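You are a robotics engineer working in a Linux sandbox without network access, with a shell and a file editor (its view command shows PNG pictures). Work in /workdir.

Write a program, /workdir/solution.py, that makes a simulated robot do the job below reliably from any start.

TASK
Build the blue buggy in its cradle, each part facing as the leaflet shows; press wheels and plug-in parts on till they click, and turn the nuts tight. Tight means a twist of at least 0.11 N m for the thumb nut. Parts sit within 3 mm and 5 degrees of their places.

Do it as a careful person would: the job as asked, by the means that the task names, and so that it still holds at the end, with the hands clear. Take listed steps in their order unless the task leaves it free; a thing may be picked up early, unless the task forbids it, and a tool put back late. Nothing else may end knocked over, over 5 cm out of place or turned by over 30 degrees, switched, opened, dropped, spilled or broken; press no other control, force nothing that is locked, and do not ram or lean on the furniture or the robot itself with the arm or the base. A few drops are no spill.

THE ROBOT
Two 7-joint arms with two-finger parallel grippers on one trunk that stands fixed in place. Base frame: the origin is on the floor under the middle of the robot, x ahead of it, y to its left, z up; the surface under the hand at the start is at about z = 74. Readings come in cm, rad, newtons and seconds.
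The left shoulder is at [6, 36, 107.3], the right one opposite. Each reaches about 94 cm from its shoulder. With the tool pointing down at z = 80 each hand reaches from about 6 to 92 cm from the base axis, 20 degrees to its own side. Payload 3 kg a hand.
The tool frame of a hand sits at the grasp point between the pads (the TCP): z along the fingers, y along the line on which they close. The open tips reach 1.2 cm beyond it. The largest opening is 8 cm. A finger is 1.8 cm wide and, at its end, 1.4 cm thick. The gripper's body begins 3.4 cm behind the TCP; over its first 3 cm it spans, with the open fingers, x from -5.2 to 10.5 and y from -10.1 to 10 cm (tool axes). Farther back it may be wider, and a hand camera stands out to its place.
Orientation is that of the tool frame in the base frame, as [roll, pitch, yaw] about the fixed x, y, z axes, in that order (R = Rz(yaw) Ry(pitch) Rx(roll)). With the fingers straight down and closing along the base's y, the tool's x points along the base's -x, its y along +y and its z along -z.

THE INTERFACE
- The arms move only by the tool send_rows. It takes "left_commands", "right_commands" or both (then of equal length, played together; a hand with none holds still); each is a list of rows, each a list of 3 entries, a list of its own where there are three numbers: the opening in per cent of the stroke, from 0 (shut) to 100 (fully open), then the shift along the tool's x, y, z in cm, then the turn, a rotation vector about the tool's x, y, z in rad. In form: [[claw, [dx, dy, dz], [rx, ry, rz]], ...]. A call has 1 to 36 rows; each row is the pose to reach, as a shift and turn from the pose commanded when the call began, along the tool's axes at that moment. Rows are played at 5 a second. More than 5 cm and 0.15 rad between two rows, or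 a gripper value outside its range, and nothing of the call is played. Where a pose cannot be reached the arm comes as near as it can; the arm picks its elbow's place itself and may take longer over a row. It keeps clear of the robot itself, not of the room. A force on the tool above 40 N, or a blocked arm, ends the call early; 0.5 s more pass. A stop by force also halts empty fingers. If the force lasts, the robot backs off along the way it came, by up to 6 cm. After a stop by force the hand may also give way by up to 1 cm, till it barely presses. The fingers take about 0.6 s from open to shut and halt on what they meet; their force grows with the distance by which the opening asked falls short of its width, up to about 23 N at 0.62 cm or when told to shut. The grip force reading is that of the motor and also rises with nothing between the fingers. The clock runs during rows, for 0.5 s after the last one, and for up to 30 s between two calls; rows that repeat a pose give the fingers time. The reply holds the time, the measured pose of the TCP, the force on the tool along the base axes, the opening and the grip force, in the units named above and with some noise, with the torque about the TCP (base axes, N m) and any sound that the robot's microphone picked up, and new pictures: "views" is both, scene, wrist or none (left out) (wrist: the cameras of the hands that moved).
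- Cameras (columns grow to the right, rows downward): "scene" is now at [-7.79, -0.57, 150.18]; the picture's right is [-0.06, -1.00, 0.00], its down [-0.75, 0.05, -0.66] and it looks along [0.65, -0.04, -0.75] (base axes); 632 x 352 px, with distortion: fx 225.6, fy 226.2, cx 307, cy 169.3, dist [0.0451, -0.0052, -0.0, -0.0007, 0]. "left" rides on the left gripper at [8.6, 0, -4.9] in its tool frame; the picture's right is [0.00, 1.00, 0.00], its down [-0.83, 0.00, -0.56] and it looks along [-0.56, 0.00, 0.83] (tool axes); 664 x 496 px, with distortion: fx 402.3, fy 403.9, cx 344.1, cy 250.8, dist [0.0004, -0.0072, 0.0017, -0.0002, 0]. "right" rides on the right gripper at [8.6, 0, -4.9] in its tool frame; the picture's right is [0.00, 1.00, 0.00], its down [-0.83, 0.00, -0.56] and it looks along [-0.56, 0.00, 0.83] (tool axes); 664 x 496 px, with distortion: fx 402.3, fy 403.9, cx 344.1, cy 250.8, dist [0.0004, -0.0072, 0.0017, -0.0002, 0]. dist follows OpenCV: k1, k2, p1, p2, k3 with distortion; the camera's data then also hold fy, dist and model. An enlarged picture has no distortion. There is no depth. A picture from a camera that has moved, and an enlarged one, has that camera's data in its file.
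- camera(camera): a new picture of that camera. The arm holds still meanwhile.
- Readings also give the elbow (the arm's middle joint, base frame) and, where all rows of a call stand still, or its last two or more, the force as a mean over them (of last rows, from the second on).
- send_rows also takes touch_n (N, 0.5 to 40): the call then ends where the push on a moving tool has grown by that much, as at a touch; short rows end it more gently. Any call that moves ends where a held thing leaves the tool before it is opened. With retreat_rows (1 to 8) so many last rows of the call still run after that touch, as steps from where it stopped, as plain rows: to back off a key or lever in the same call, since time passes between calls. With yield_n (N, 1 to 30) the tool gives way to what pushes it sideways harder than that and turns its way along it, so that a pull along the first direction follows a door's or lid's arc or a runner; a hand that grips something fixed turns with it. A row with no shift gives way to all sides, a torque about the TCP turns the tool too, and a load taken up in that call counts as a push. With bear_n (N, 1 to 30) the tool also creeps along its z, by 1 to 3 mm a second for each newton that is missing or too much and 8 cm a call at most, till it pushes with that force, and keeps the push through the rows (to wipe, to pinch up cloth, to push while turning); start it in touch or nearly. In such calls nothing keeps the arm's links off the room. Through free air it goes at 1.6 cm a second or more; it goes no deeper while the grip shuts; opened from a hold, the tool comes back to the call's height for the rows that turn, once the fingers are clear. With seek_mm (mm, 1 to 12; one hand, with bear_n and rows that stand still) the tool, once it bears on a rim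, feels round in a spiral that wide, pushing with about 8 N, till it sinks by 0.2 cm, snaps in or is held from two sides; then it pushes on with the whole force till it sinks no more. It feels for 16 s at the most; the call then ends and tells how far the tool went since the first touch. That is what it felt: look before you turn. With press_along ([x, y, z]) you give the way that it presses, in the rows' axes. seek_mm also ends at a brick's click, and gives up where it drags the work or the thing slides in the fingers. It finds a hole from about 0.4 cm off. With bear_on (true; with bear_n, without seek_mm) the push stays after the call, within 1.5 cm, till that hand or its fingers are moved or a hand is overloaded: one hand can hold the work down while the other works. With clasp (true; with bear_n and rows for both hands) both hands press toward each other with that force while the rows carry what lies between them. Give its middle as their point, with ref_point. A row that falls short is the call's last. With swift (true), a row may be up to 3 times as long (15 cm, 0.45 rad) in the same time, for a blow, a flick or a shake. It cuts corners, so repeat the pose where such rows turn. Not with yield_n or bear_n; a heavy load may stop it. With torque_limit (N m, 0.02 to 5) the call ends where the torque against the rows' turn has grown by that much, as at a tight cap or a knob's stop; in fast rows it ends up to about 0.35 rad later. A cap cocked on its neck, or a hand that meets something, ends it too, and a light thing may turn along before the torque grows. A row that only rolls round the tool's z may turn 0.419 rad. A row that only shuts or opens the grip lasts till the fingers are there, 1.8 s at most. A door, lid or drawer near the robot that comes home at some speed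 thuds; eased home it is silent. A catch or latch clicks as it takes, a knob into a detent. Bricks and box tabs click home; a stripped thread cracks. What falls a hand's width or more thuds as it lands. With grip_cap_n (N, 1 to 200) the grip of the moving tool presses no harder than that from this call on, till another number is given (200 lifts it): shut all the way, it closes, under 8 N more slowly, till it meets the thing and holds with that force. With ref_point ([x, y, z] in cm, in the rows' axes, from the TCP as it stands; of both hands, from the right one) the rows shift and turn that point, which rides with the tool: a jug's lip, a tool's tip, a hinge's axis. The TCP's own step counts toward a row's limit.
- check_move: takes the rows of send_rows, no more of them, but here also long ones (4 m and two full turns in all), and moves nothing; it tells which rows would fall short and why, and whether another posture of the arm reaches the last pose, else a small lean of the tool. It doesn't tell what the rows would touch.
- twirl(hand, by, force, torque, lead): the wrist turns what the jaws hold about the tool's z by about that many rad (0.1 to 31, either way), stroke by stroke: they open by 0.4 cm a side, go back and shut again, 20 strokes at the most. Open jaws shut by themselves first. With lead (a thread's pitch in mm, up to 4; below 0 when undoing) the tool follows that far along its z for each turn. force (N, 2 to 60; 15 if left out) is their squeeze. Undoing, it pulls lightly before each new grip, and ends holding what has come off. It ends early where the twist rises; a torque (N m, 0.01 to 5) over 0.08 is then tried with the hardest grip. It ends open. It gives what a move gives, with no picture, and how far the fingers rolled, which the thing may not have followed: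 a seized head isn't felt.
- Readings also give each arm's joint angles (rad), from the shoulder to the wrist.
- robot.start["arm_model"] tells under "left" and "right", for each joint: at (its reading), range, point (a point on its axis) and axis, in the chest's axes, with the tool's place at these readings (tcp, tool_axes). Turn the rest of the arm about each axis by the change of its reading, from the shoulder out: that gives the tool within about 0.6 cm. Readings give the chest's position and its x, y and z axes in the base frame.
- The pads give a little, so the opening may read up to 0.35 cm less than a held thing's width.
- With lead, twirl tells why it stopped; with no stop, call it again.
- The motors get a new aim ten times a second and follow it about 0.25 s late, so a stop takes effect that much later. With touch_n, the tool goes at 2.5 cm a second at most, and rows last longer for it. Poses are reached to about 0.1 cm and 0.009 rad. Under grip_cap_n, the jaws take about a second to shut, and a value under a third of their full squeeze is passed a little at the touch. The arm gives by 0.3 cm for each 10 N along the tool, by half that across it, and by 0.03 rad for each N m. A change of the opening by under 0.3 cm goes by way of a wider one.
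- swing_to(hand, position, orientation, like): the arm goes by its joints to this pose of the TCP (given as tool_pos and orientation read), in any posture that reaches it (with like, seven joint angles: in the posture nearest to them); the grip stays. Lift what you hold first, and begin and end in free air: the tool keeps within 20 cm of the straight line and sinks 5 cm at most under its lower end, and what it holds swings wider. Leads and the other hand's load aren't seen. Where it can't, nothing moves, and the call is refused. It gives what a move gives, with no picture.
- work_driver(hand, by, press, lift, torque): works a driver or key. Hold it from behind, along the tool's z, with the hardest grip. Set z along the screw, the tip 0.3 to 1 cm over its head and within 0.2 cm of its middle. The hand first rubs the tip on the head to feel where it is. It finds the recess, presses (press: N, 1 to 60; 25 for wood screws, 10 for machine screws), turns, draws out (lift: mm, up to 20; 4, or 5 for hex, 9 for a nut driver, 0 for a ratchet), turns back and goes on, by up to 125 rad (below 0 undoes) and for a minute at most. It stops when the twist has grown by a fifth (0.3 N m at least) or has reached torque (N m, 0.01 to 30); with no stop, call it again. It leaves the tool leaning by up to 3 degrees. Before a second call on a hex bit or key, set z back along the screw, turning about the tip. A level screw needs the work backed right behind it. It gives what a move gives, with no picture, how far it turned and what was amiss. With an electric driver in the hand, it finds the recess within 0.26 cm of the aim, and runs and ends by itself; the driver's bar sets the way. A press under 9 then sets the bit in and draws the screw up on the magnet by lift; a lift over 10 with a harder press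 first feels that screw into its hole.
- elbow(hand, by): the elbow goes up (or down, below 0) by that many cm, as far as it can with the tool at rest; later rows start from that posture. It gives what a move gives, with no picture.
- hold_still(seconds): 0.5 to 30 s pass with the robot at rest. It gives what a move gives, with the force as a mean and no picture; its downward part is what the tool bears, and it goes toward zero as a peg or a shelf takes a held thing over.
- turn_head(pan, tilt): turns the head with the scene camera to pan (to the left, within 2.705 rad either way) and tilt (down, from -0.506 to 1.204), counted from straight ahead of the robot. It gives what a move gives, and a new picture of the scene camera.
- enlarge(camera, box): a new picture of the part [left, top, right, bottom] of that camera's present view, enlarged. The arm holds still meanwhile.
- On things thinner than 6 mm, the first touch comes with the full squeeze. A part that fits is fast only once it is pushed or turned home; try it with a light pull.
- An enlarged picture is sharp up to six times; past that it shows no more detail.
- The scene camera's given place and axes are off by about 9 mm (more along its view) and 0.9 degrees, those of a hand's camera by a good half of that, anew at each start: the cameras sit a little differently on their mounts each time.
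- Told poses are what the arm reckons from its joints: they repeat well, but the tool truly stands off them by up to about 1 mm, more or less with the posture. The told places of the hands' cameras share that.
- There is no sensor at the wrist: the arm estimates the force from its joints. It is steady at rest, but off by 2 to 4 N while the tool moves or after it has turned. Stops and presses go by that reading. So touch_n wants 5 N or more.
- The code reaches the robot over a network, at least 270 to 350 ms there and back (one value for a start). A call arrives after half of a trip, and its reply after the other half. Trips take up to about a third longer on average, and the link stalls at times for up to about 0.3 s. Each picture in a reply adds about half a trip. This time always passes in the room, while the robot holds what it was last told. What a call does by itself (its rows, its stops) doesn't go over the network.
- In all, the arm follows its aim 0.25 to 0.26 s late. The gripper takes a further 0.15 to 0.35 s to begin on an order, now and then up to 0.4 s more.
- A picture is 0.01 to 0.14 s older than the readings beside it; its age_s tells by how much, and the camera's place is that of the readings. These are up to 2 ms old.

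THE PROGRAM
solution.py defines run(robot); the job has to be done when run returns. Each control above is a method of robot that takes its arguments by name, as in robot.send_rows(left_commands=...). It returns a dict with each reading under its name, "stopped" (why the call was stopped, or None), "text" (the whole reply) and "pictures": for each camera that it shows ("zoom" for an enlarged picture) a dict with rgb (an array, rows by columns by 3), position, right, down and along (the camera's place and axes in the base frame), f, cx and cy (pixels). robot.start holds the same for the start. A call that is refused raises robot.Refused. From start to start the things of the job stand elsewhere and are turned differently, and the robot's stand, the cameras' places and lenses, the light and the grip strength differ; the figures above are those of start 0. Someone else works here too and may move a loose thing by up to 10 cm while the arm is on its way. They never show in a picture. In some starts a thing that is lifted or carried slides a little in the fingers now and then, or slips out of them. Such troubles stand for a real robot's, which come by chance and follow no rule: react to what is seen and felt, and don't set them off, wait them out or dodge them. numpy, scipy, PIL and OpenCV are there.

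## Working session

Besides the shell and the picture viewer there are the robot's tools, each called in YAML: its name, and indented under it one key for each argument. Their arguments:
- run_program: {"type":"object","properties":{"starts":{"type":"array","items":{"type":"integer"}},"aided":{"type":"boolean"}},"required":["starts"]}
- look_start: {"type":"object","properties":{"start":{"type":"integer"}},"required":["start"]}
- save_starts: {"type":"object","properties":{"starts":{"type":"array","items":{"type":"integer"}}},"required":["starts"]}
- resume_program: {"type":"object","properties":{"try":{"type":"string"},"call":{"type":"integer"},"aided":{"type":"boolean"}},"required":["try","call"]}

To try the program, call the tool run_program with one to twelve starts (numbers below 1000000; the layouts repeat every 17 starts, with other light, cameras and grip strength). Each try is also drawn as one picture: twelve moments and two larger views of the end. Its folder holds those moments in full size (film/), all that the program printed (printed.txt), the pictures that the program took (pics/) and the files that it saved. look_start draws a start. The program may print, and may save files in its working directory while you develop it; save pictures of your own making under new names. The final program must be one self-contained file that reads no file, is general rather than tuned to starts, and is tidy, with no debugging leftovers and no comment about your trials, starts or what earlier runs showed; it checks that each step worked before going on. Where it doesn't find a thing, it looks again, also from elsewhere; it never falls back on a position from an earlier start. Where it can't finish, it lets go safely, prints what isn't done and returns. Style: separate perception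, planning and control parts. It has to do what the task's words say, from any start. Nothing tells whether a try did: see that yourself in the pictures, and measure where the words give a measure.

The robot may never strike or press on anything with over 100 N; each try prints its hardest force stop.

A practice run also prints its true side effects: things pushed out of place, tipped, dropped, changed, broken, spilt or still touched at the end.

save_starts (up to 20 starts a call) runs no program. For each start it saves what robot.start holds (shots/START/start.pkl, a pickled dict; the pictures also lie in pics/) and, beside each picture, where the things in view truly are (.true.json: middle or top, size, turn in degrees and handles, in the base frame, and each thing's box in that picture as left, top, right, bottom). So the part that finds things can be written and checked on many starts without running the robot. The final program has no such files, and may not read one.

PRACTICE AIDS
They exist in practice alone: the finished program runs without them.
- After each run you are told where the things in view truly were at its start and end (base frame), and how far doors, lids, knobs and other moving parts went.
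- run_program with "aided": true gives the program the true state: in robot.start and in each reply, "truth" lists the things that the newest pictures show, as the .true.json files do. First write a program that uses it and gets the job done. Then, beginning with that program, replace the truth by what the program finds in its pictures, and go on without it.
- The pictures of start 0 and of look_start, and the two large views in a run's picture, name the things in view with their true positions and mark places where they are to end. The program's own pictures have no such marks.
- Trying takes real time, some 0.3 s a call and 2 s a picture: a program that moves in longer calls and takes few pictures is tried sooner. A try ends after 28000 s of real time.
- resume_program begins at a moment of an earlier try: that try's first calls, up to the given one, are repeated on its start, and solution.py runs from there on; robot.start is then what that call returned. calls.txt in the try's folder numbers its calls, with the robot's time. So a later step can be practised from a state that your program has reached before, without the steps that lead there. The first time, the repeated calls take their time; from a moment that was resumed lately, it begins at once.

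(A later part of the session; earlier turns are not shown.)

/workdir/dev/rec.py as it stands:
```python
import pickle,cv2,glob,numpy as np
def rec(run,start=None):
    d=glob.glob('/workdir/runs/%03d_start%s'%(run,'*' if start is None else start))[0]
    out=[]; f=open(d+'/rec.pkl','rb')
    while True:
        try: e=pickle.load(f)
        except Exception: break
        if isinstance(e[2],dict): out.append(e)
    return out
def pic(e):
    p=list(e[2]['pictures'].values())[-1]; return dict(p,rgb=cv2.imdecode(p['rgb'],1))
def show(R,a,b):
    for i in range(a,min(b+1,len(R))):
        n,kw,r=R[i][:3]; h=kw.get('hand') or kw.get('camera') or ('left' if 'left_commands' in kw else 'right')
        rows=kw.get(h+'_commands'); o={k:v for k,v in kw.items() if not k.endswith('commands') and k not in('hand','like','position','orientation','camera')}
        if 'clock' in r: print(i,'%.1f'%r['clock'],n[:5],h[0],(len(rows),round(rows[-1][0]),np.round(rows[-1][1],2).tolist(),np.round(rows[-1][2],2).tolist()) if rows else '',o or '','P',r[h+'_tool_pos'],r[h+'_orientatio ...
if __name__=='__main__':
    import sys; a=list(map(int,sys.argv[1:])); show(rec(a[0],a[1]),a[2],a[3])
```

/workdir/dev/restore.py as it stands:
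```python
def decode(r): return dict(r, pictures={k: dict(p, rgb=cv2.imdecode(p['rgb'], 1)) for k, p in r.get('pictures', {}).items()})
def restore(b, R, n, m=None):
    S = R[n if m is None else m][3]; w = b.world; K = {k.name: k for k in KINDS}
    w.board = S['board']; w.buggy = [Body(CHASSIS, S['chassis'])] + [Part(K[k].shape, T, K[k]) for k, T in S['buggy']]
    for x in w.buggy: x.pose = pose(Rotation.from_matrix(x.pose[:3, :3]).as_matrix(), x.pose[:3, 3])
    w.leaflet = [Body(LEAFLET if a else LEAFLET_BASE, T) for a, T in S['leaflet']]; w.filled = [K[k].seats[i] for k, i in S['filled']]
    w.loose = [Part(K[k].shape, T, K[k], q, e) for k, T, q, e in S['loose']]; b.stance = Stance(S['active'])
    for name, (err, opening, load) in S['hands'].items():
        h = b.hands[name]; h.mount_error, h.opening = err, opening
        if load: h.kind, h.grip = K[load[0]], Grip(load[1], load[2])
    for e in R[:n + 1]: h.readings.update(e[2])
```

View /workdir/dev/leaflet.png

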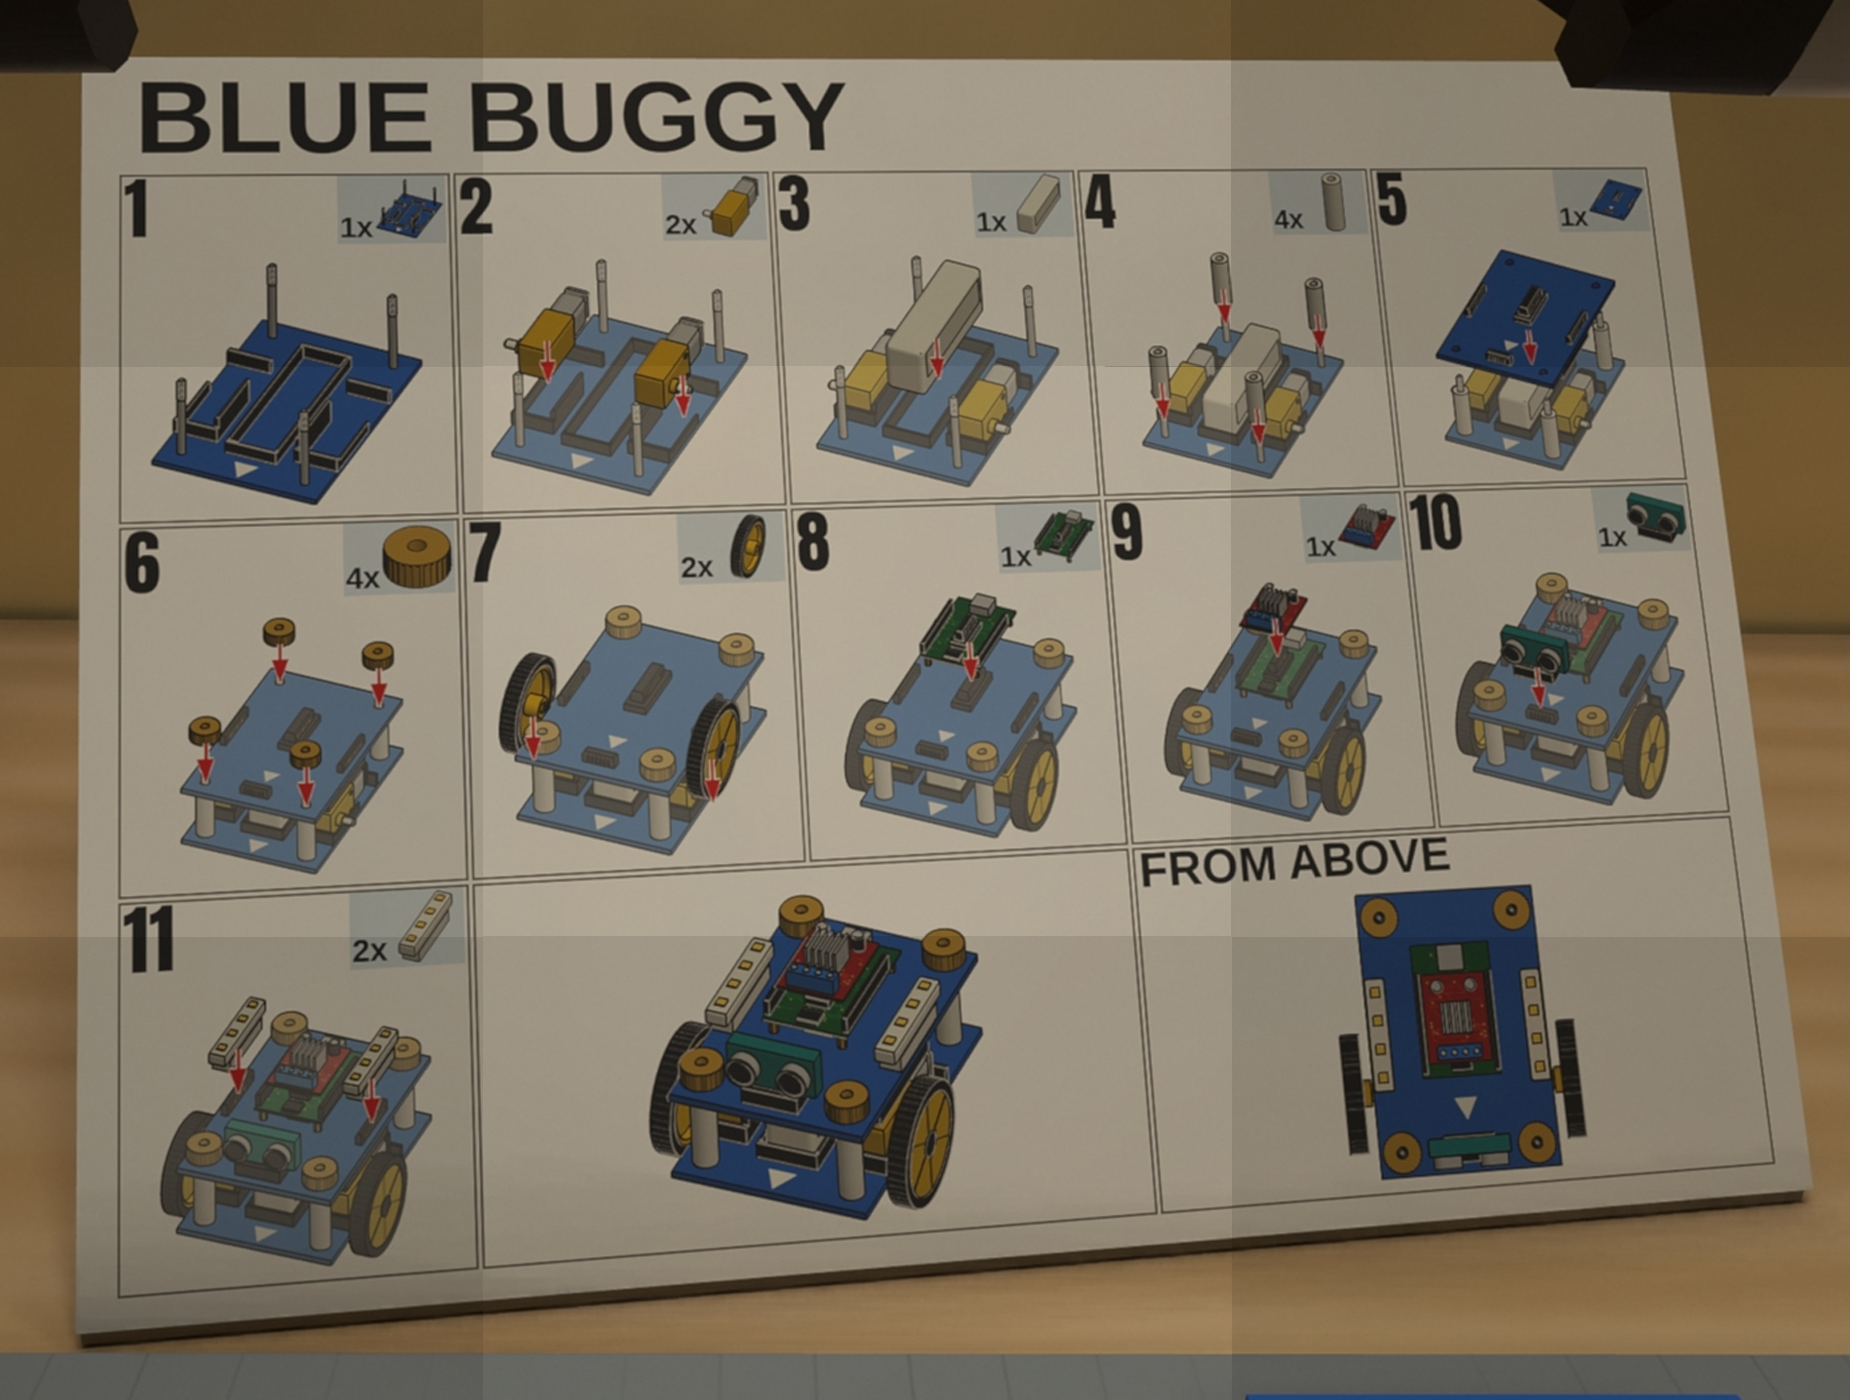

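View /workdir/runs/026_start44/film.png

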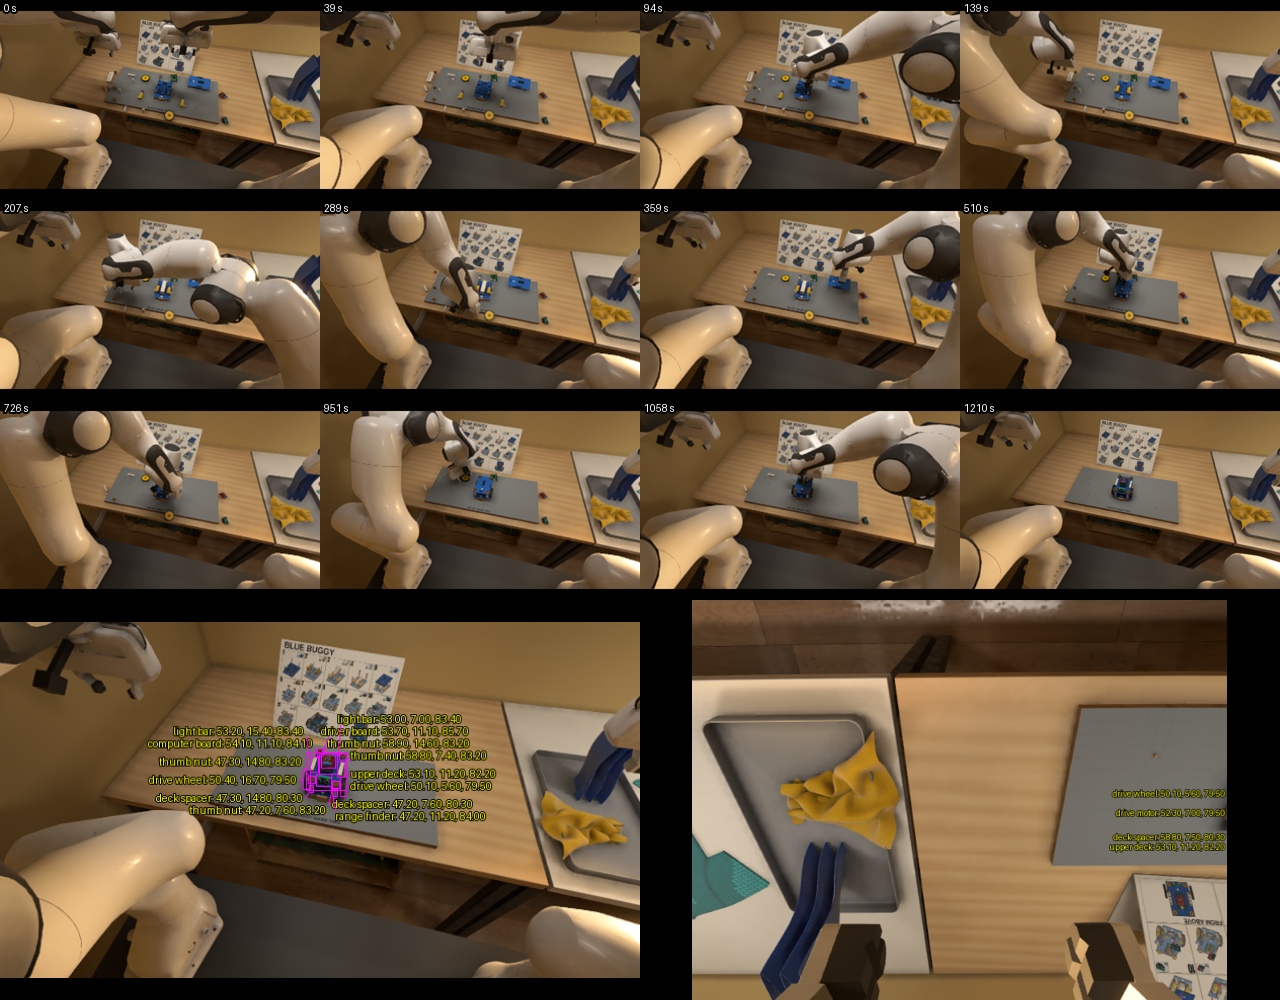

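```bash
cd /workdir && sh dev/build.sh && wc -l src/*.py solution.py && cat dev/opts.py && cat dev/build.sh
```

```text
dev/build.sh [final] builds solution.py (dev adds dev/trailer.py: log.txt + rec.pkl per run; touch /workdir/STOP aborts runs). dev/t22.py THRESH layouts = planner-only test.
TODO: battery label band at z=+0.3 (both sides) when upright -> up/down check not yet in code
Context 4: dev/ed.py rep(file_letter, old|(from,to), new); dev/rec.py RUN START a b prints calls. Run 017: pipeline works up to nuts; FRONT nuts: open fingertips must stay >0.7 above deck (sensor socket 0.6 high) or the buggy is swung out.
dev/lg.py RUN [starts] = compact logs; lib.py: R=rec(run,start); b=state(R,n) (Builder at call n); view(b,R,n); truth(R,n,kind); dev/opts.py = dev switches (skip nuts)
Context 5: makeshift_grips/eased/hindrances added; dev/t40 (why no plan), t41 (survey crops), t42 (plan one part): args layout,kind,x,y
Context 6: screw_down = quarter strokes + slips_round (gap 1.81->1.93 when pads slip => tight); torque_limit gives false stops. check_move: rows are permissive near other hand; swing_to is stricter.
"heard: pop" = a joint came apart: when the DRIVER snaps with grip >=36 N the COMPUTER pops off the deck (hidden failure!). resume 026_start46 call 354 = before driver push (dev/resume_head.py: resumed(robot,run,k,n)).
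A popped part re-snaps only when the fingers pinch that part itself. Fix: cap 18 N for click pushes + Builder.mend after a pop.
2300 solution.py
   260 src/a_geometry.py
   184 src/b_kit.py
   465 src/c_perception.py
   209 src/cc_world.py
    80 src/d_kinematics.py
   428 src/e_planning.py
   588 src/f_control.py
  2300 solution.py
  4514 total
cd /workdir; export LC_ALL=C
if [ "$1" = final ]; then cat src/*.py > solution.py; else cat src/*.py dev/trailer.py > solution.py; fi
python -m py_compile solution.py && wc -l solution.py; rm -rf __pycache__ STOP
```

```bash
cd /workdir && cat src/f_control.py
```

```text
# ======================================================================================
# Control
# ======================================================================================

class Trouble(Exception):
    """A step did not work, and may be tried again."""


class Refusal(Trouble):
    """The robot would not carry out a call."""


class Slip(Trouble):
    """A part has left the fingers, or has tipped over between them."""


class Stuck(Exception):
    """The job cannot go on."""


class Hand:
    """One arm's controls and readings in terms of poses, and what its fingers hold."""

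    def __init__(self, robot, name, linkage, readings, sounds):
        self.robot, self.name, self.linkage, self.readings, self.sounds = robot, name, linkage, readings, sounds
        self.opening, self.mount_error = 8.0, np.eye(4)
        self.kind = self.grip = None

    def call(self, control, **arguments):
        try:
            reply = getattr(self.robot, control)(**arguments)
        except self.robot.Refused as refusal:
            raise Refusal(f'{control} was refused: {refusal}') from None
        self.readings.update(reply)
        self.sounds.update((reply.get('heard') or '').split(', '))
        return reply

    @property
    def tool(self):
        axes = Rotation.from_euler('xyz', self.readings[self.name + '_orientation'])
        return pose(axes.as_matrix(), self.readings[self.name + '_tool_pos'])

    @property
    def joints(self):
        return np.array(self.readings[self.name + '_joint angles'])

    @property
    def gap(self):
        return self.readings[self.name + '_finger_gap']

    @property
    def force(self):
        return np.array(self.readings[self.name + '_force'])

    @property
    def load(self):
        return Part(self.kind.shape, self.tool @ inverse(self.grip.pose), self.kind)

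    def holds(self, grip):
        return -0.45 < self.gap - grip.width < 0.25

    def bodies(self):
        return [Body(fingers(round(self.gap, 1)), self.tool), Body(PALM, self.tool)] + ([self.load] if self.kind else [])

    def points(self):
        """Rows of a point on the hand or its load, and the room that it needs."""
        points = hand_points(round(self.gap, 1), round(self.gap, 1))
        return np.r_[points, np.insert(apply(inverse(self.grip.pose), self.kind.shape.skin), 3, 0.1, 1)] if self.kind else points

    def send(self, rows, **options):
        """Plays rows of opening (cm), shift and turn."""
        rows = [[float(100 * gap / 8), np.array(move, float).tolist(), np.array(spin, float).tolist()] for gap, move, spin in rows]
        return self.call('send_rows', **{self.name + '_commands': rows}, **options)

    def move(self, *legs, **options):
        """Goes in straight lines by legs of tool pose and cm per row."""
        rows, last = [], np.zeros(6)
        for target, pace in legs:
            step = step_between(np.eye(4), inverse(self.tool) @ target)
            count = int(max(np.linalg.norm((step - last)[:3]) / pace, np.linalg.norm((step - last)[3:]) / 0.12)) + 1
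            rows += [(self.opening, row[:3], row[3:]) for row in np.linspace(last, step, min(count, 36 // len(legs)) + 1)[1:]]
            last = step
        return self.send(rows, **options)

    def reach(self, *legs, within=0.3, **options):
        """Like move, through what should be free air."""
        stopped = self.move(*legs, **options)['stopped']
        distance, angle = apart(self.tool, legs[-1][0])
        if distance > within or angle > 0.05:
            raise Trouble(f'the {self.name} hand fell {distance:.1f} cm short ({stopped})')

    def seek(self, direction, force):
        """Presses along a direction, and feels round for the way in."""
        return self.send([(self.opening, 0 * Z, 0 * Z)] * 8, bear_n=force, seek_mm=4,
                         press_along=(direction @ self.tool[:3, :3]).tolist())

    def set_fingers(self, opening, **options):
        self.opening = min(8, opening)
        self.send([(self.opening, 0 * Z, 0 * Z)], **options)

    def close_on(self, kind, grip):
        self.set_fingers(0, grip_cap_n=200)
        if not self.holds(grip):
            raise Trouble(f'the fingers closed to {self.gap:.1f} cm on the {kind.name}')
        self.kind, self.grip = kind, grip

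    def check_load(self):
        if self.kind and (self.gap < 0.3 or not self.holds(self.grip)):
            self.grip = replace(self.grip, width=round(self.gap, 1))
            raise Slip(f'the {self.kind.name} slipped in the fingers')

    def release(self, opening):
        self.kind = self.grip = None
        self.set_fingers(opening)

    def swing(self, joints):
        tool = self.linkage.tool_at(joints)
        reply = self.call('swing_to', hand=self.name, position=tool[:3, 3].tolist(), like=joints.tolist(),
                          orientation=Rotation.from_matrix(tool[:3, :3]).as_euler('xyz').tolist())
        self.check_load()
        if apart(self.tool, tool)[0] > 1.5:
            raise Trouble(f'the {self.name} arm did not get there ({reply["stopped"]})')

    def look(self, others=(), at=None, radius=None):
        """A view from the hand's camera, enlarged round a point if one is given."""
        if at is None:
            picture = self.call('camera', camera=self.name)['pictures'][self.name]
        else:
            whole = self.robot.start['pictures'][self.name]
            size, local = np.array(whole['rgb'].shape[1::-1]), apply(inverse(self.tool @ CAMERA_MOUNT), at)
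            half = size * np.clip(whole['f'] * radius / local[2] / size[1], 0.12, 0.5)
            centre = np.clip((whole['cx'], whole['cy']) + whole['f'] * local[:2] / local[2], half, size - half)
            box = [int(v) for v in (*(centre - half), *(centre + half))]
            picture = self.call('enlarge', camera=self.name, box=box)['pictures']['zoom']
        return View(picture, self.mount_error, [self.bodies()[0], *others])

    def winding(self, tool, stroke):
        """Of a tool pose and its twin half a turn on, the one that leaves the wrist room for a stroke, and the roll to it."""
        sense = np.sign(self.linkage.axes[6] @ self.linkage.tool[:3, 2])
        back, ahead = np.sort(sense * (np.array([self.linkage.lowest[6], self.linkage.highest[6]]) - self.joints[6]))
        roll = rotvec_of(inverse(self.tool) @ tool)[2]
        wind = min((angle for angle in roll + np.pi * np.arange(-2, 3) if back + 0.1 < angle < ahead - stroke - 0.1), key=abs)
        return tool @ turn((wind - roll) * Z), wind

    def slips_round(self):
        """Whether the nut between the open fingers withstands all the twist that their squeeze can put on it.

        The pads then ride over its knurls, and the gap changes as they go round.
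        """
        gaps, steps = [], (0, 0.2, 0.2, 0.2, 0.2)
        for angle in steps:
            self.send([(0, 0 * Z, angle * Z)])
            gaps.append(self.gap)
        self.send(rolls(self.opening, 0, -sum(steps)))
        return np.ptp(gaps[1:]) > 0.045


def rolls(gap, start, end):
    """Rows that roll the tool between two angles."""
    return [(gap, 0 * Z, angle * Z) for angle in np.linspace(start, end, int(abs(end - start) / 0.4) + 2)]


class Builder:
    """Carries out the steps of the leaflet, and checks each by sight, touch and sound."""

    # Where each hand's camera looks from: x and y (to its own side) of the aim, heading, elevation, distance.
    SURVEY = [(0, 30, 0, 62, 40), (0, 32, 60, 55, 36), (0, 4, 28, 45, 30), (-3, 4, 0, 70, 36),
              (0, 8, -80, 40, 30), (3, 0, -140, 62, 32), (2, 32, -120, 66, 40)]
    HOVER = 5.0
    # The thread's pitch, and the tool's height over the deck while it turns a nut.
    NUT_PITCH, NUT_HOLD = 0.08, 1.7
    # With this squeeze (N) the pads slip round a nut at about 0.25 N m: twice what is asked, and too little to strip it.
    NUT_SQUEEZE = 24
    # With this squeeze (N) a part can follow its catch as it clicks, and does not pull out what it is plugged into.
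    PLUG_SQUEEZE = 18

    def __init__(self, robot):
        self.world = World(find_chassis(View(robot.start['pictures']['scene'])))
        self.planner = Planner(robot.start, self.world)
        readings, self.sounds = dict(robot.start), set()
        self.hands = {name: Hand(robot, name, self.planner.linkages[name], readings, self.sounds) for name in HANDS}
        self.stance = Stance()

    # ---- getting about

    def other(self, hand):
        return next(other for other in self.hands.values() if other is not hand)

    def eased(self, hand, tool):
        return self.planner.eased(hand.name, tool, hand.joints).tool

    def rise(self, hand):
        """Lifts a hand straight up till it is over everything on the table."""
        top = self.planner.aloft(hand.tool, hand.points())
        height = top[2, 3] - hand.tool[2, 3]
        if height > 0.5:
            clear = self.eased(hand, above(hand.tool, min(height, 2.5)))
            hand.reach((clear, 0.9), (self.eased(hand, self.planner.aloft(clear, hand.points())), 3.5), within=1)
            hand.check_load()

    def travel(self, stance, tool=None):
        """Swings an arm into a stance's posture, with its hand at or over a tool pose."""
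        hand = self.hands[stance.hand]
        self.rise(hand)
        tool = self.planner.aloft(stance.tool if tool is None else tool, hand.points())
        goal = self.planner.eased(hand.name, tool, stance.joints)
        route = goal and self.planner.route(hand.name, hand.joints, goal.joints, hand.points(), self.other(hand).bodies())
        if not route:
            raise Trouble(f'the {hand.name} arm has no free way')
        while route:
            try:
                hand.swing(route[0])
                route.pop(0)
            except Refusal:
                if np.abs(route[0] - hand.joints).max() > 0.25:
                    route.insert(0, (hand.joints + route[0]) / 2)
                else:
                    hand.reach((hand.linkage.tool_at(route.pop(0)), 2), within=1)
        return hand

    def rest(self, hand):
        stance = self.planner.rests[hand.name]
        if apart(hand.tool, stance.tool)[0] > 2:
            self.travel(stance)

    def go(self, stance, tool=None):
        """Like travel, with the other arm put out of the way first."""
        if not stance:
            raise Trouble('no posture reaches there')
        self.rest(self.other(self.hands[stance.hand]))
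        self.stance = stance
        return self.travel(stance, tool)

    # ---- looking

    def look_from(self, stances, at=None, radius=None):
        """Views from those of the stances that can be reached."""
        views = []
        for stance in stances:
            try:
                hand = self.go(stance)
                if hand.opening < 8:
                    hand.set_fingers(8)
                views.append(hand.look((), at, radius))
            except Trouble:
                continue
        return views

    def sweep(self, name, veer=0):
        """Views of one hand's half of the table."""
        side = HANDS[name]
        return self.look_from(
            self.planner.viewpoint(name, apply(self.world.board, (x, y * side, 0)), (heading + veer) * side * DEG, elevation * DEG, distance, 0.5)
            for x, y, heading, elevation, distance in self.SURVEY)

    def circle(self, point, count, elevation, distance, radius=None):
        """Views of a point from several sides, by the hand that has it easiest."""
        first = min((self.planner.viewpoint(name, point, 0, elevation, distance, 3) for name in HANDS),
                    key=lambda stance: stance.cost + 0.4 * (stance.hand != self.stance.hand))
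        if not first:
            return []
        along = (first.tool @ CAMERA_MOUNT)[:3, 2]
        headings = np.arctan2(along[1], along[0]) - HANDS[first.hand] * np.radians([90, -80][:count - 1])
        others = [self.planner.viewpoint(first.hand, point, heading, elevation, distance, 0.6) for heading in headings]
        return self.look_from([first, *others], point if radius else None, radius)

    def survey(self):
        """Finds the chassis, the cameras' true mounts, the board, the leaflet and the parts."""
        world = self.world
        for veer in 0, 25:
            views = {name: self.sweep(name, veer) for name in HANDS}
            everything = sum(views.values(), [])
            for view in everything:
                view.expect(world.fixtures()[:2])
            chassis, errors, counts = calibrate(search_level(CHASSIS, world.chassis, everything, (7, 7, 0.15)), views)
            world.board = world.buggy[0].pose = chassis
            if min(counts) >= 3:
                break
        else:
            raise Stuck('the chassis was not found')
        for hand in self.hands.values():
            hand.mount_error = errors[hand.name]
            for view in views[hand.name]:
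                view.pose, view.tints = view.told @ hand.mount_error, None
        world.find_board(everything)
        world.find_leaflet(everything)
        world.take_stock(everything)

    def review(self, views):
        if views:
            self.world.forget_absent(views)
            self.world.take_stock(views)

    def locate(self, kind, places):
        """Makes sure of the loose parts of a kind, after a look round places where things may have moved.

        While parts are missing, it looks over the whole table again, each time from elsewhere.
        """
        for k, place in enumerate(places):
            if all(np.linalg.norm((place - other)[:2]) > 10 for other in places[:k]):
                self.review(self.circle(np.r_[place[:2], TABLE_HEIGHT + 3], 3, 58 * DEG, 31))
        for veer, name in itertools.product((30, -30, 0), HANDS):
            for part in self.world.parts(kind):
                if not (part.examined or part.upright and part.quality > 0.7):
                    self.world.examine(part, self.circle(part.middle, 2, 50 * DEG, 23, part.shape.radius + 3))
            if self.world.parts(kind) and not (places and self.world.missing(kind)):
                return
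            self.review(self.sweep(name, veer))
        if not self.world.parts(kind):
            raise Stuck(f'no {kind.name} is in sight')

    def check_grip(self, hand, others=()):
        """Sees how the load sits in the fingers, and gives the view."""
        view = hand.look(others)
        hand.check_load()
        held = self.world.find_held(hand.load, hand.tool, view)
        if held.quality < World.POOR:
            raise Trouble(f'the {hand.kind.name} does not sit in the fingers as it should')
        hand.grip = replace(hand.grip, pose=inverse(held.pose) @ hand.tool)
        return view

    # ---- handling

    def take(self, part, stance):
        hover = self.planner.eased(stance.hand, above(stance.tool, self.HOVER), stance.joints).tool
        hand = self.go(stance, hover)
        hand.opening = stance.opening
        hand.reach((hover, 3), within=0.5)
        grip = inverse(part.pose) @ stance.tool
        if not self.world.confirm(part, hand.look()):
            raise Trouble(f'the {part.kind.name} does not lie as it did')
        tool = part.pose @ grip
        if room(tool, hand_points(stance.grip.width + 0.1, stance.opening), self.world.bodies(part)) < -0.5:
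            raise Trouble(f'the fingers have no room at the {part.kind.name}')
        hand.reach((self.eased(hand, above(tool, 3)), 1), (tool, 0.5), touch_n=8, within=0.2)
        hand.close_on(part.kind, stance.grip)
        self.world.loose.remove(part)
        self.rise(hand)

    def hand_over(self, give, receive):
        giver = self.travel(give)
        giver.reach((give.tool, 2))
        grip = inverse(giver.load.pose) @ receive.tool
        self.check_grip(giver)
        taker = self.other(giver)
        taker.set_fingers(receive.opening)
        tool = giver.load.pose @ grip
        if room(tool, hand_points(receive.grip.width, receive.opening), giver.bodies()[:2]) < 0:
            raise Trouble(f'the {giver.kind.name} has slid out of the other hand\'s reach')
        self.travel(receive, tool @ shift(-Planner.RUN_UP * Z))
        taker.reach((tool @ shift(-4 * Z), 1), (tool, 0.5), touch_n=8, within=0.2)
        taker.close_on(giver.kind, receive.grip)
        giver.release(give.opening)
        giver.reach((giver.tool @ shift(-Planner.RUN_UP * Z), 1.5), within=1)
        taker.check_load()

    def set_down(self, stance):
        """Puts a hand's load on the board, with allowance for how it has slid in the fingers."""
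        hand, tool = self.go(stance), stance.tool
        hand.reach((shift(2.5 * Z) @ tool, 2.5))
        hand.check_load()
        held = self.world.find_held(hand.load, hand.tool, hand.look())
        adjusted = nearest_twin(hand.kind, tool @ inverse(stance.grip.pose), held.pose) @ inverse(held.pose) @ hand.tool
        if held.quality > World.FAIR and room(adjusted, hand_points(stance.grip.width, stance.opening), self.world.bodies()) > 0:
            tool = adjusted
        hand.move((shift(0.8 * Z) @ tool, 0.5), (shift(-0.05 * Z) @ tool, 0.2), touch_n=9)
        self.world.loose.append(hand.load)
        hand.release(stance.opening)
        self.rise(hand)

    def aim(self, hand, seat):
        """The tool pose that seats the load, from one view of both the load and the buggy."""
        if not self.world.follow_buggy([self.check_grip(hand)], [hand.load]):
            raise Trouble('the buggy is not where it was')
        return nearest_twin(hand.kind, self.world.chassis @ seat, hand.load.pose) @ hand.grip.pose

    def line_up(self, hand, seat):
        """Brings the load to just before its seat, and gives the tool pose that seats it."""
        before = shift(self.world.outward(hand.kind, seat) * (hand.kind.travel + 0.6))
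        for _ in range(4):
            goal = self.aim(hand, seat)
            if room(shift(hand.kind.thread * Z) @ goal, hand_points(hand.grip.width, hand.grip.width), self.world.bodies()) < -0.5:
                raise Trouble(f'the {hand.kind.name} has slid too far in the fingers')
            distance, angle = apart(hand.tool, before @ goal)
            if distance < 0.3 and angle < 0.04:
                return goal
            hand.reach((shift(Z * min(distance, 2) / 2) @ before @ goal, 2), (before @ goal, 0.5))
        raise Trouble(f'the {hand.kind.name} does not stay still in the fingers')

    def push_home(self, hand, seat, goal, harder):
        """Slides the load onto its seat, and tells whether it went all the way, with a click if it should."""
        kind = hand.kind
        outward = self.world.outward(kind, seat)
        beyond, force, squeeze = (0.45, 11, self.PLUG_SQUEEZE) if kind.joint == 'clicks' else (0.15, 7, 200)
        legs = (kind.travel + 0.45, 0.15), (kind.thread + 0.2, 0.12 + kind.travel / 15), (kind.thread - beyond - 0.1 * harder, 0.08)

        def home():
            hand.check_load()
            if kind.joint == 'clicks':
                return 'snap' in self.sounds
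            return (hand.tool[:3, 3] - goal[:3, 3]) @ outward < kind.thread + 0.17

        self.sounds.discard('snap')
        hand.move(*((shift(outward * height) @ goal, pace) for height, pace in legs), touch_n=force + 2 * harder, grip_cap_n=squeeze)
        if not home():
            hand.seek(-outward, force + 2 * harder)
        return home()

    def screw_down(self, hand, seat, nut):
        """Runs a nut down its thread, and tells whether it is tight.

        It goes by quarter turns, in which the fingers stay fore and aft of the nut and so clear of the sockets.
        """
        stroke, deck = np.pi / 2, (self.world.chassis @ seat)[2, 3]
        hold, wind = hand.winding(pose(self.world.chassis[:3, :3], (*nut.pose[:2, 3], deck + self.NUT_HOLD))
                                  @ OVER @ turn(stroke / 2 * Z), stroke)
        hand.opening = opening = 2.7
        hand.reach((shift(0.7 * Z) @ hold @ turn(-wind * Z), 0.5))
        hand.send(rolls(opening, 0, wind))
        hand.reach((hold, 0.5))
        turns_left = min(nut.pose[2, 3] - deck + 0.15, nut.kind.thread) / self.NUT_PITCH + 0.5
        while turns_left > -3:
            hand.send(3 * (rolls(0, 0, stroke) + rolls(opening, stroke, 0)), grip_cap_n=self.NUT_SQUEEZE)
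            if hand.gap < opening - 0.2 or apart(hand.tool, hold)[1] > 0.1:
                hand.set_fingers(opening)
                return False
            turns_left -= 0.75
            if turns_left <= 0 and hand.slips_round():
                return True
        return False

    def inspect(self, hand, kind, seat):
        """Lifts the open hand off a seat. Gives the part that is seen there, and whether it sits true."""
        free = shift(self.world.outward(kind, seat) * [1.5, 1.5, 0]) @ hand.tool
        hand.reach((free, 0.5), (above(free, 2), 0.7), (above(free, self.HOVER), 2), within=1)
        views = [hand.look()]
        for second_look in False, True:
            if second_look:
                views = self.circle(part.middle, 2, 45 * DEG, 23, 8) or views
            if not self.world.follow_buggy(views, [Body(kind.shape, self.world.chassis @ seat)]) and second_look:
                raise Stuck('the buggy has left its cradle')
            part = self.world.find_seated(kind, seat, views)
            distance, angle = mismatch(kind, part.pose, self.world.chassis @ seat)
            if part.quality > 0.4 and distance < 0.24 and angle < 4 * DEG:
                return part, True
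        return part, False

    def tighten(self, stance, seat):
        """Screws down the nut that a hand has set on its post."""
        hand, part = self.hands[stance.hand], self.hands[stance.hand].load
        hand.release(stance.opening)
        self.world.follow_buggy([hand.look()], [part])
        astray = ((self.world.chassis @ seat)[:3, 3] - part.pose[:3, 3]) * [1, 1, 0]
        if np.linalg.norm(astray) > 0.2:
            part.pose = shift(astray) @ part.pose
        for attempt in range(3):
            if attempt:
                self.go(stance, shift(2 * Z) @ stance.tool)
            tight = self.screw_down(hand, seat, part)
            part, seated = self.inspect(hand, part.kind, seat)
            offset = apply(inverse(self.world.chassis @ seat), part.middle)
            if tight and seated or part.quality < 0.4 or np.hypot(*offset[:2]) > 0.3:
                return part, tight and seated
        if not seated:
            raise Stuck('a nut does not go down its thread')
        print('A nut is down on the deck, but its twist was not felt.')
        return part, True

    def fit(self, stance, seat):
        """Puts a hand's load on a seat. If it then does not sit there, it counts as loose again."""
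        kind = self.hands[stance.hand].kind
        outward = self.world.outward(kind, seat)
        hand = self.go(stance, shift(outward * (kind.travel + 0.6) + 2 * Z) @ stance.tool)
        for attempt in range(4):
            goal = self.line_up(hand, seat)
            if self.push_home(hand, seat, goal, min(attempt, 2)):
                break
            hand.reach((shift(outward * (kind.travel + 0.6)) @ goal, 0.5), within=1)
        else:
            raise Trouble(f'the {kind.name} does not go home')
        if kind.joint == 'screws':
            part, seated = self.tighten(stance, seat)
        else:
            hand.release(stance.opening)
            part, seated = self.inspect(hand, kind, seat)
        if not seated and kind.joint == 'clicks':
            print(f'The {kind.name} clicked, but was not seen to sit true.')
        elif not seated:
            self.world.loose.append(replace(part, quality=0))
            raise Trouble(f'the {kind.name} does not sit in its place')
        self.world.fill(kind, seat)

    def press_again(self, part):
        """Pinches a part that is on the buggy, and presses it home."""
        stance = self.planner.hold_on(part)
        outward = self.world.outward(part.kind, inverse(self.world.chassis) @ part.pose)
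        hand = self.go(stance, above(stance.tool, self.HOVER))
        hand.set_fingers(stance.opening)
        hand.reach((above(stance.tool, 3), 2), (stance.tool, 0.5), touch_n=8)
        hand.set_fingers(0, grip_cap_n=self.PLUG_SQUEEZE)
        hand.move((shift(-0.45 * outward) @ stance.tool, 0.08), touch_n=11)
        hand.release(stance.opening)
        self.inspect(hand, part.kind, inverse(self.world.chassis) @ part.pose)

    def mend(self):
        """After a pop, presses the parts that had clicked till the loose one clicks again. The last but one is likeliest."""
        parts = [part for part in self.world.buggy[:0:-1] if part.kind.joint == 'clicks']
        for part in 2 * (parts[1::-1] + parts[2:]):
            self.sounds.clear()
            try:
                self.press_again(part)
            except Trouble:
                self.let_go()
            if 'snap' in self.sounds and 'pop' not in self.sounds:
                return
        print('Something popped loose, and was not heard to click again.')

    def let_go(self):
        """Frees both hands without dropping anything, and lifts them clear."""
        for hand in sorted(self.hands.values(), key=lambda hand: bool(hand.kind)):
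            if hand.kind and hand.gap > 0.3:
                self.set_down(self.planner.way_down(hand.name, hand.load, hand.grip))
            elif hand.kind or hand.opening < hand.gap - 0.2:
                hand.release(hand.gap + 0.8)
            self.rise(hand)

    # ---- the job

    def carry_out(self, move):
        self.take(move.part, move.take)
        if move.give:
            self.hand_over(move.give, move.receive)
        if move.seat is None:
            self.set_down(move.leave)
            self.planner.tried.append(move.leave)
        else:
            self.fit(move.leave, move.seat)

    def install(self, kind):
        """Fills all seats of a kind. After trouble it frees the hands, looks round and plans anew."""
        world, places, reason = self.world, [], 'it takes too many moves'
        for _ in range(8 + 3 * len(kind.seats)):
            move = Move()
            try:
                self.let_go()
                self.locate(kind, places)
                places = []
                move = self.planner.next_move(world.parts(kind), world.open_seats(kind), self.stance.hand)
                if not move:
                    raise Trouble(f'no hand can get at the {kind.name}')
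                self.carry_out(move)
            except Trouble as trouble:
                reason = trouble
                for part in [move.part] if move else world.parts(kind):
                    part.examined, part.quality = False, 0
                    places.append(part.middle)
                places += [hand.tool[:3, 3] for hand in self.hands.values() if hand.kind]
                if not isinstance(trouble, Slip):
                    self.planner.tried.append(self.stance)
            if not world.open_seats(kind):
                return
        raise Stuck(reason)

    def build(self):
        self.survey()
        for kind in KINDS:
            self.planner.tried = []
            self.install(kind)
            if 'pop' in self.sounds:
                self.mend()

    def withdraw(self):
        self.let_go()
        for hand in sorted(self.hands.values(), key=lambda hand: hand.name != self.stance.hand):
            self.rest(hand)


def run(robot):
    builder = Builder(robot)
    for step in builder.build, builder.withdraw:
        try:
            step()
        except (Trouble, Stuck) as trouble:
            print(f'Stopped: {trouble}.')
    left = [f'{len(seats)} x {kind.name}' for kind in KINDS if (seats := builder.world.open_seats(kind))]
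    print(f'Not fitted: {", ".join(left)}.' if left else 'The buggy is built.')
```

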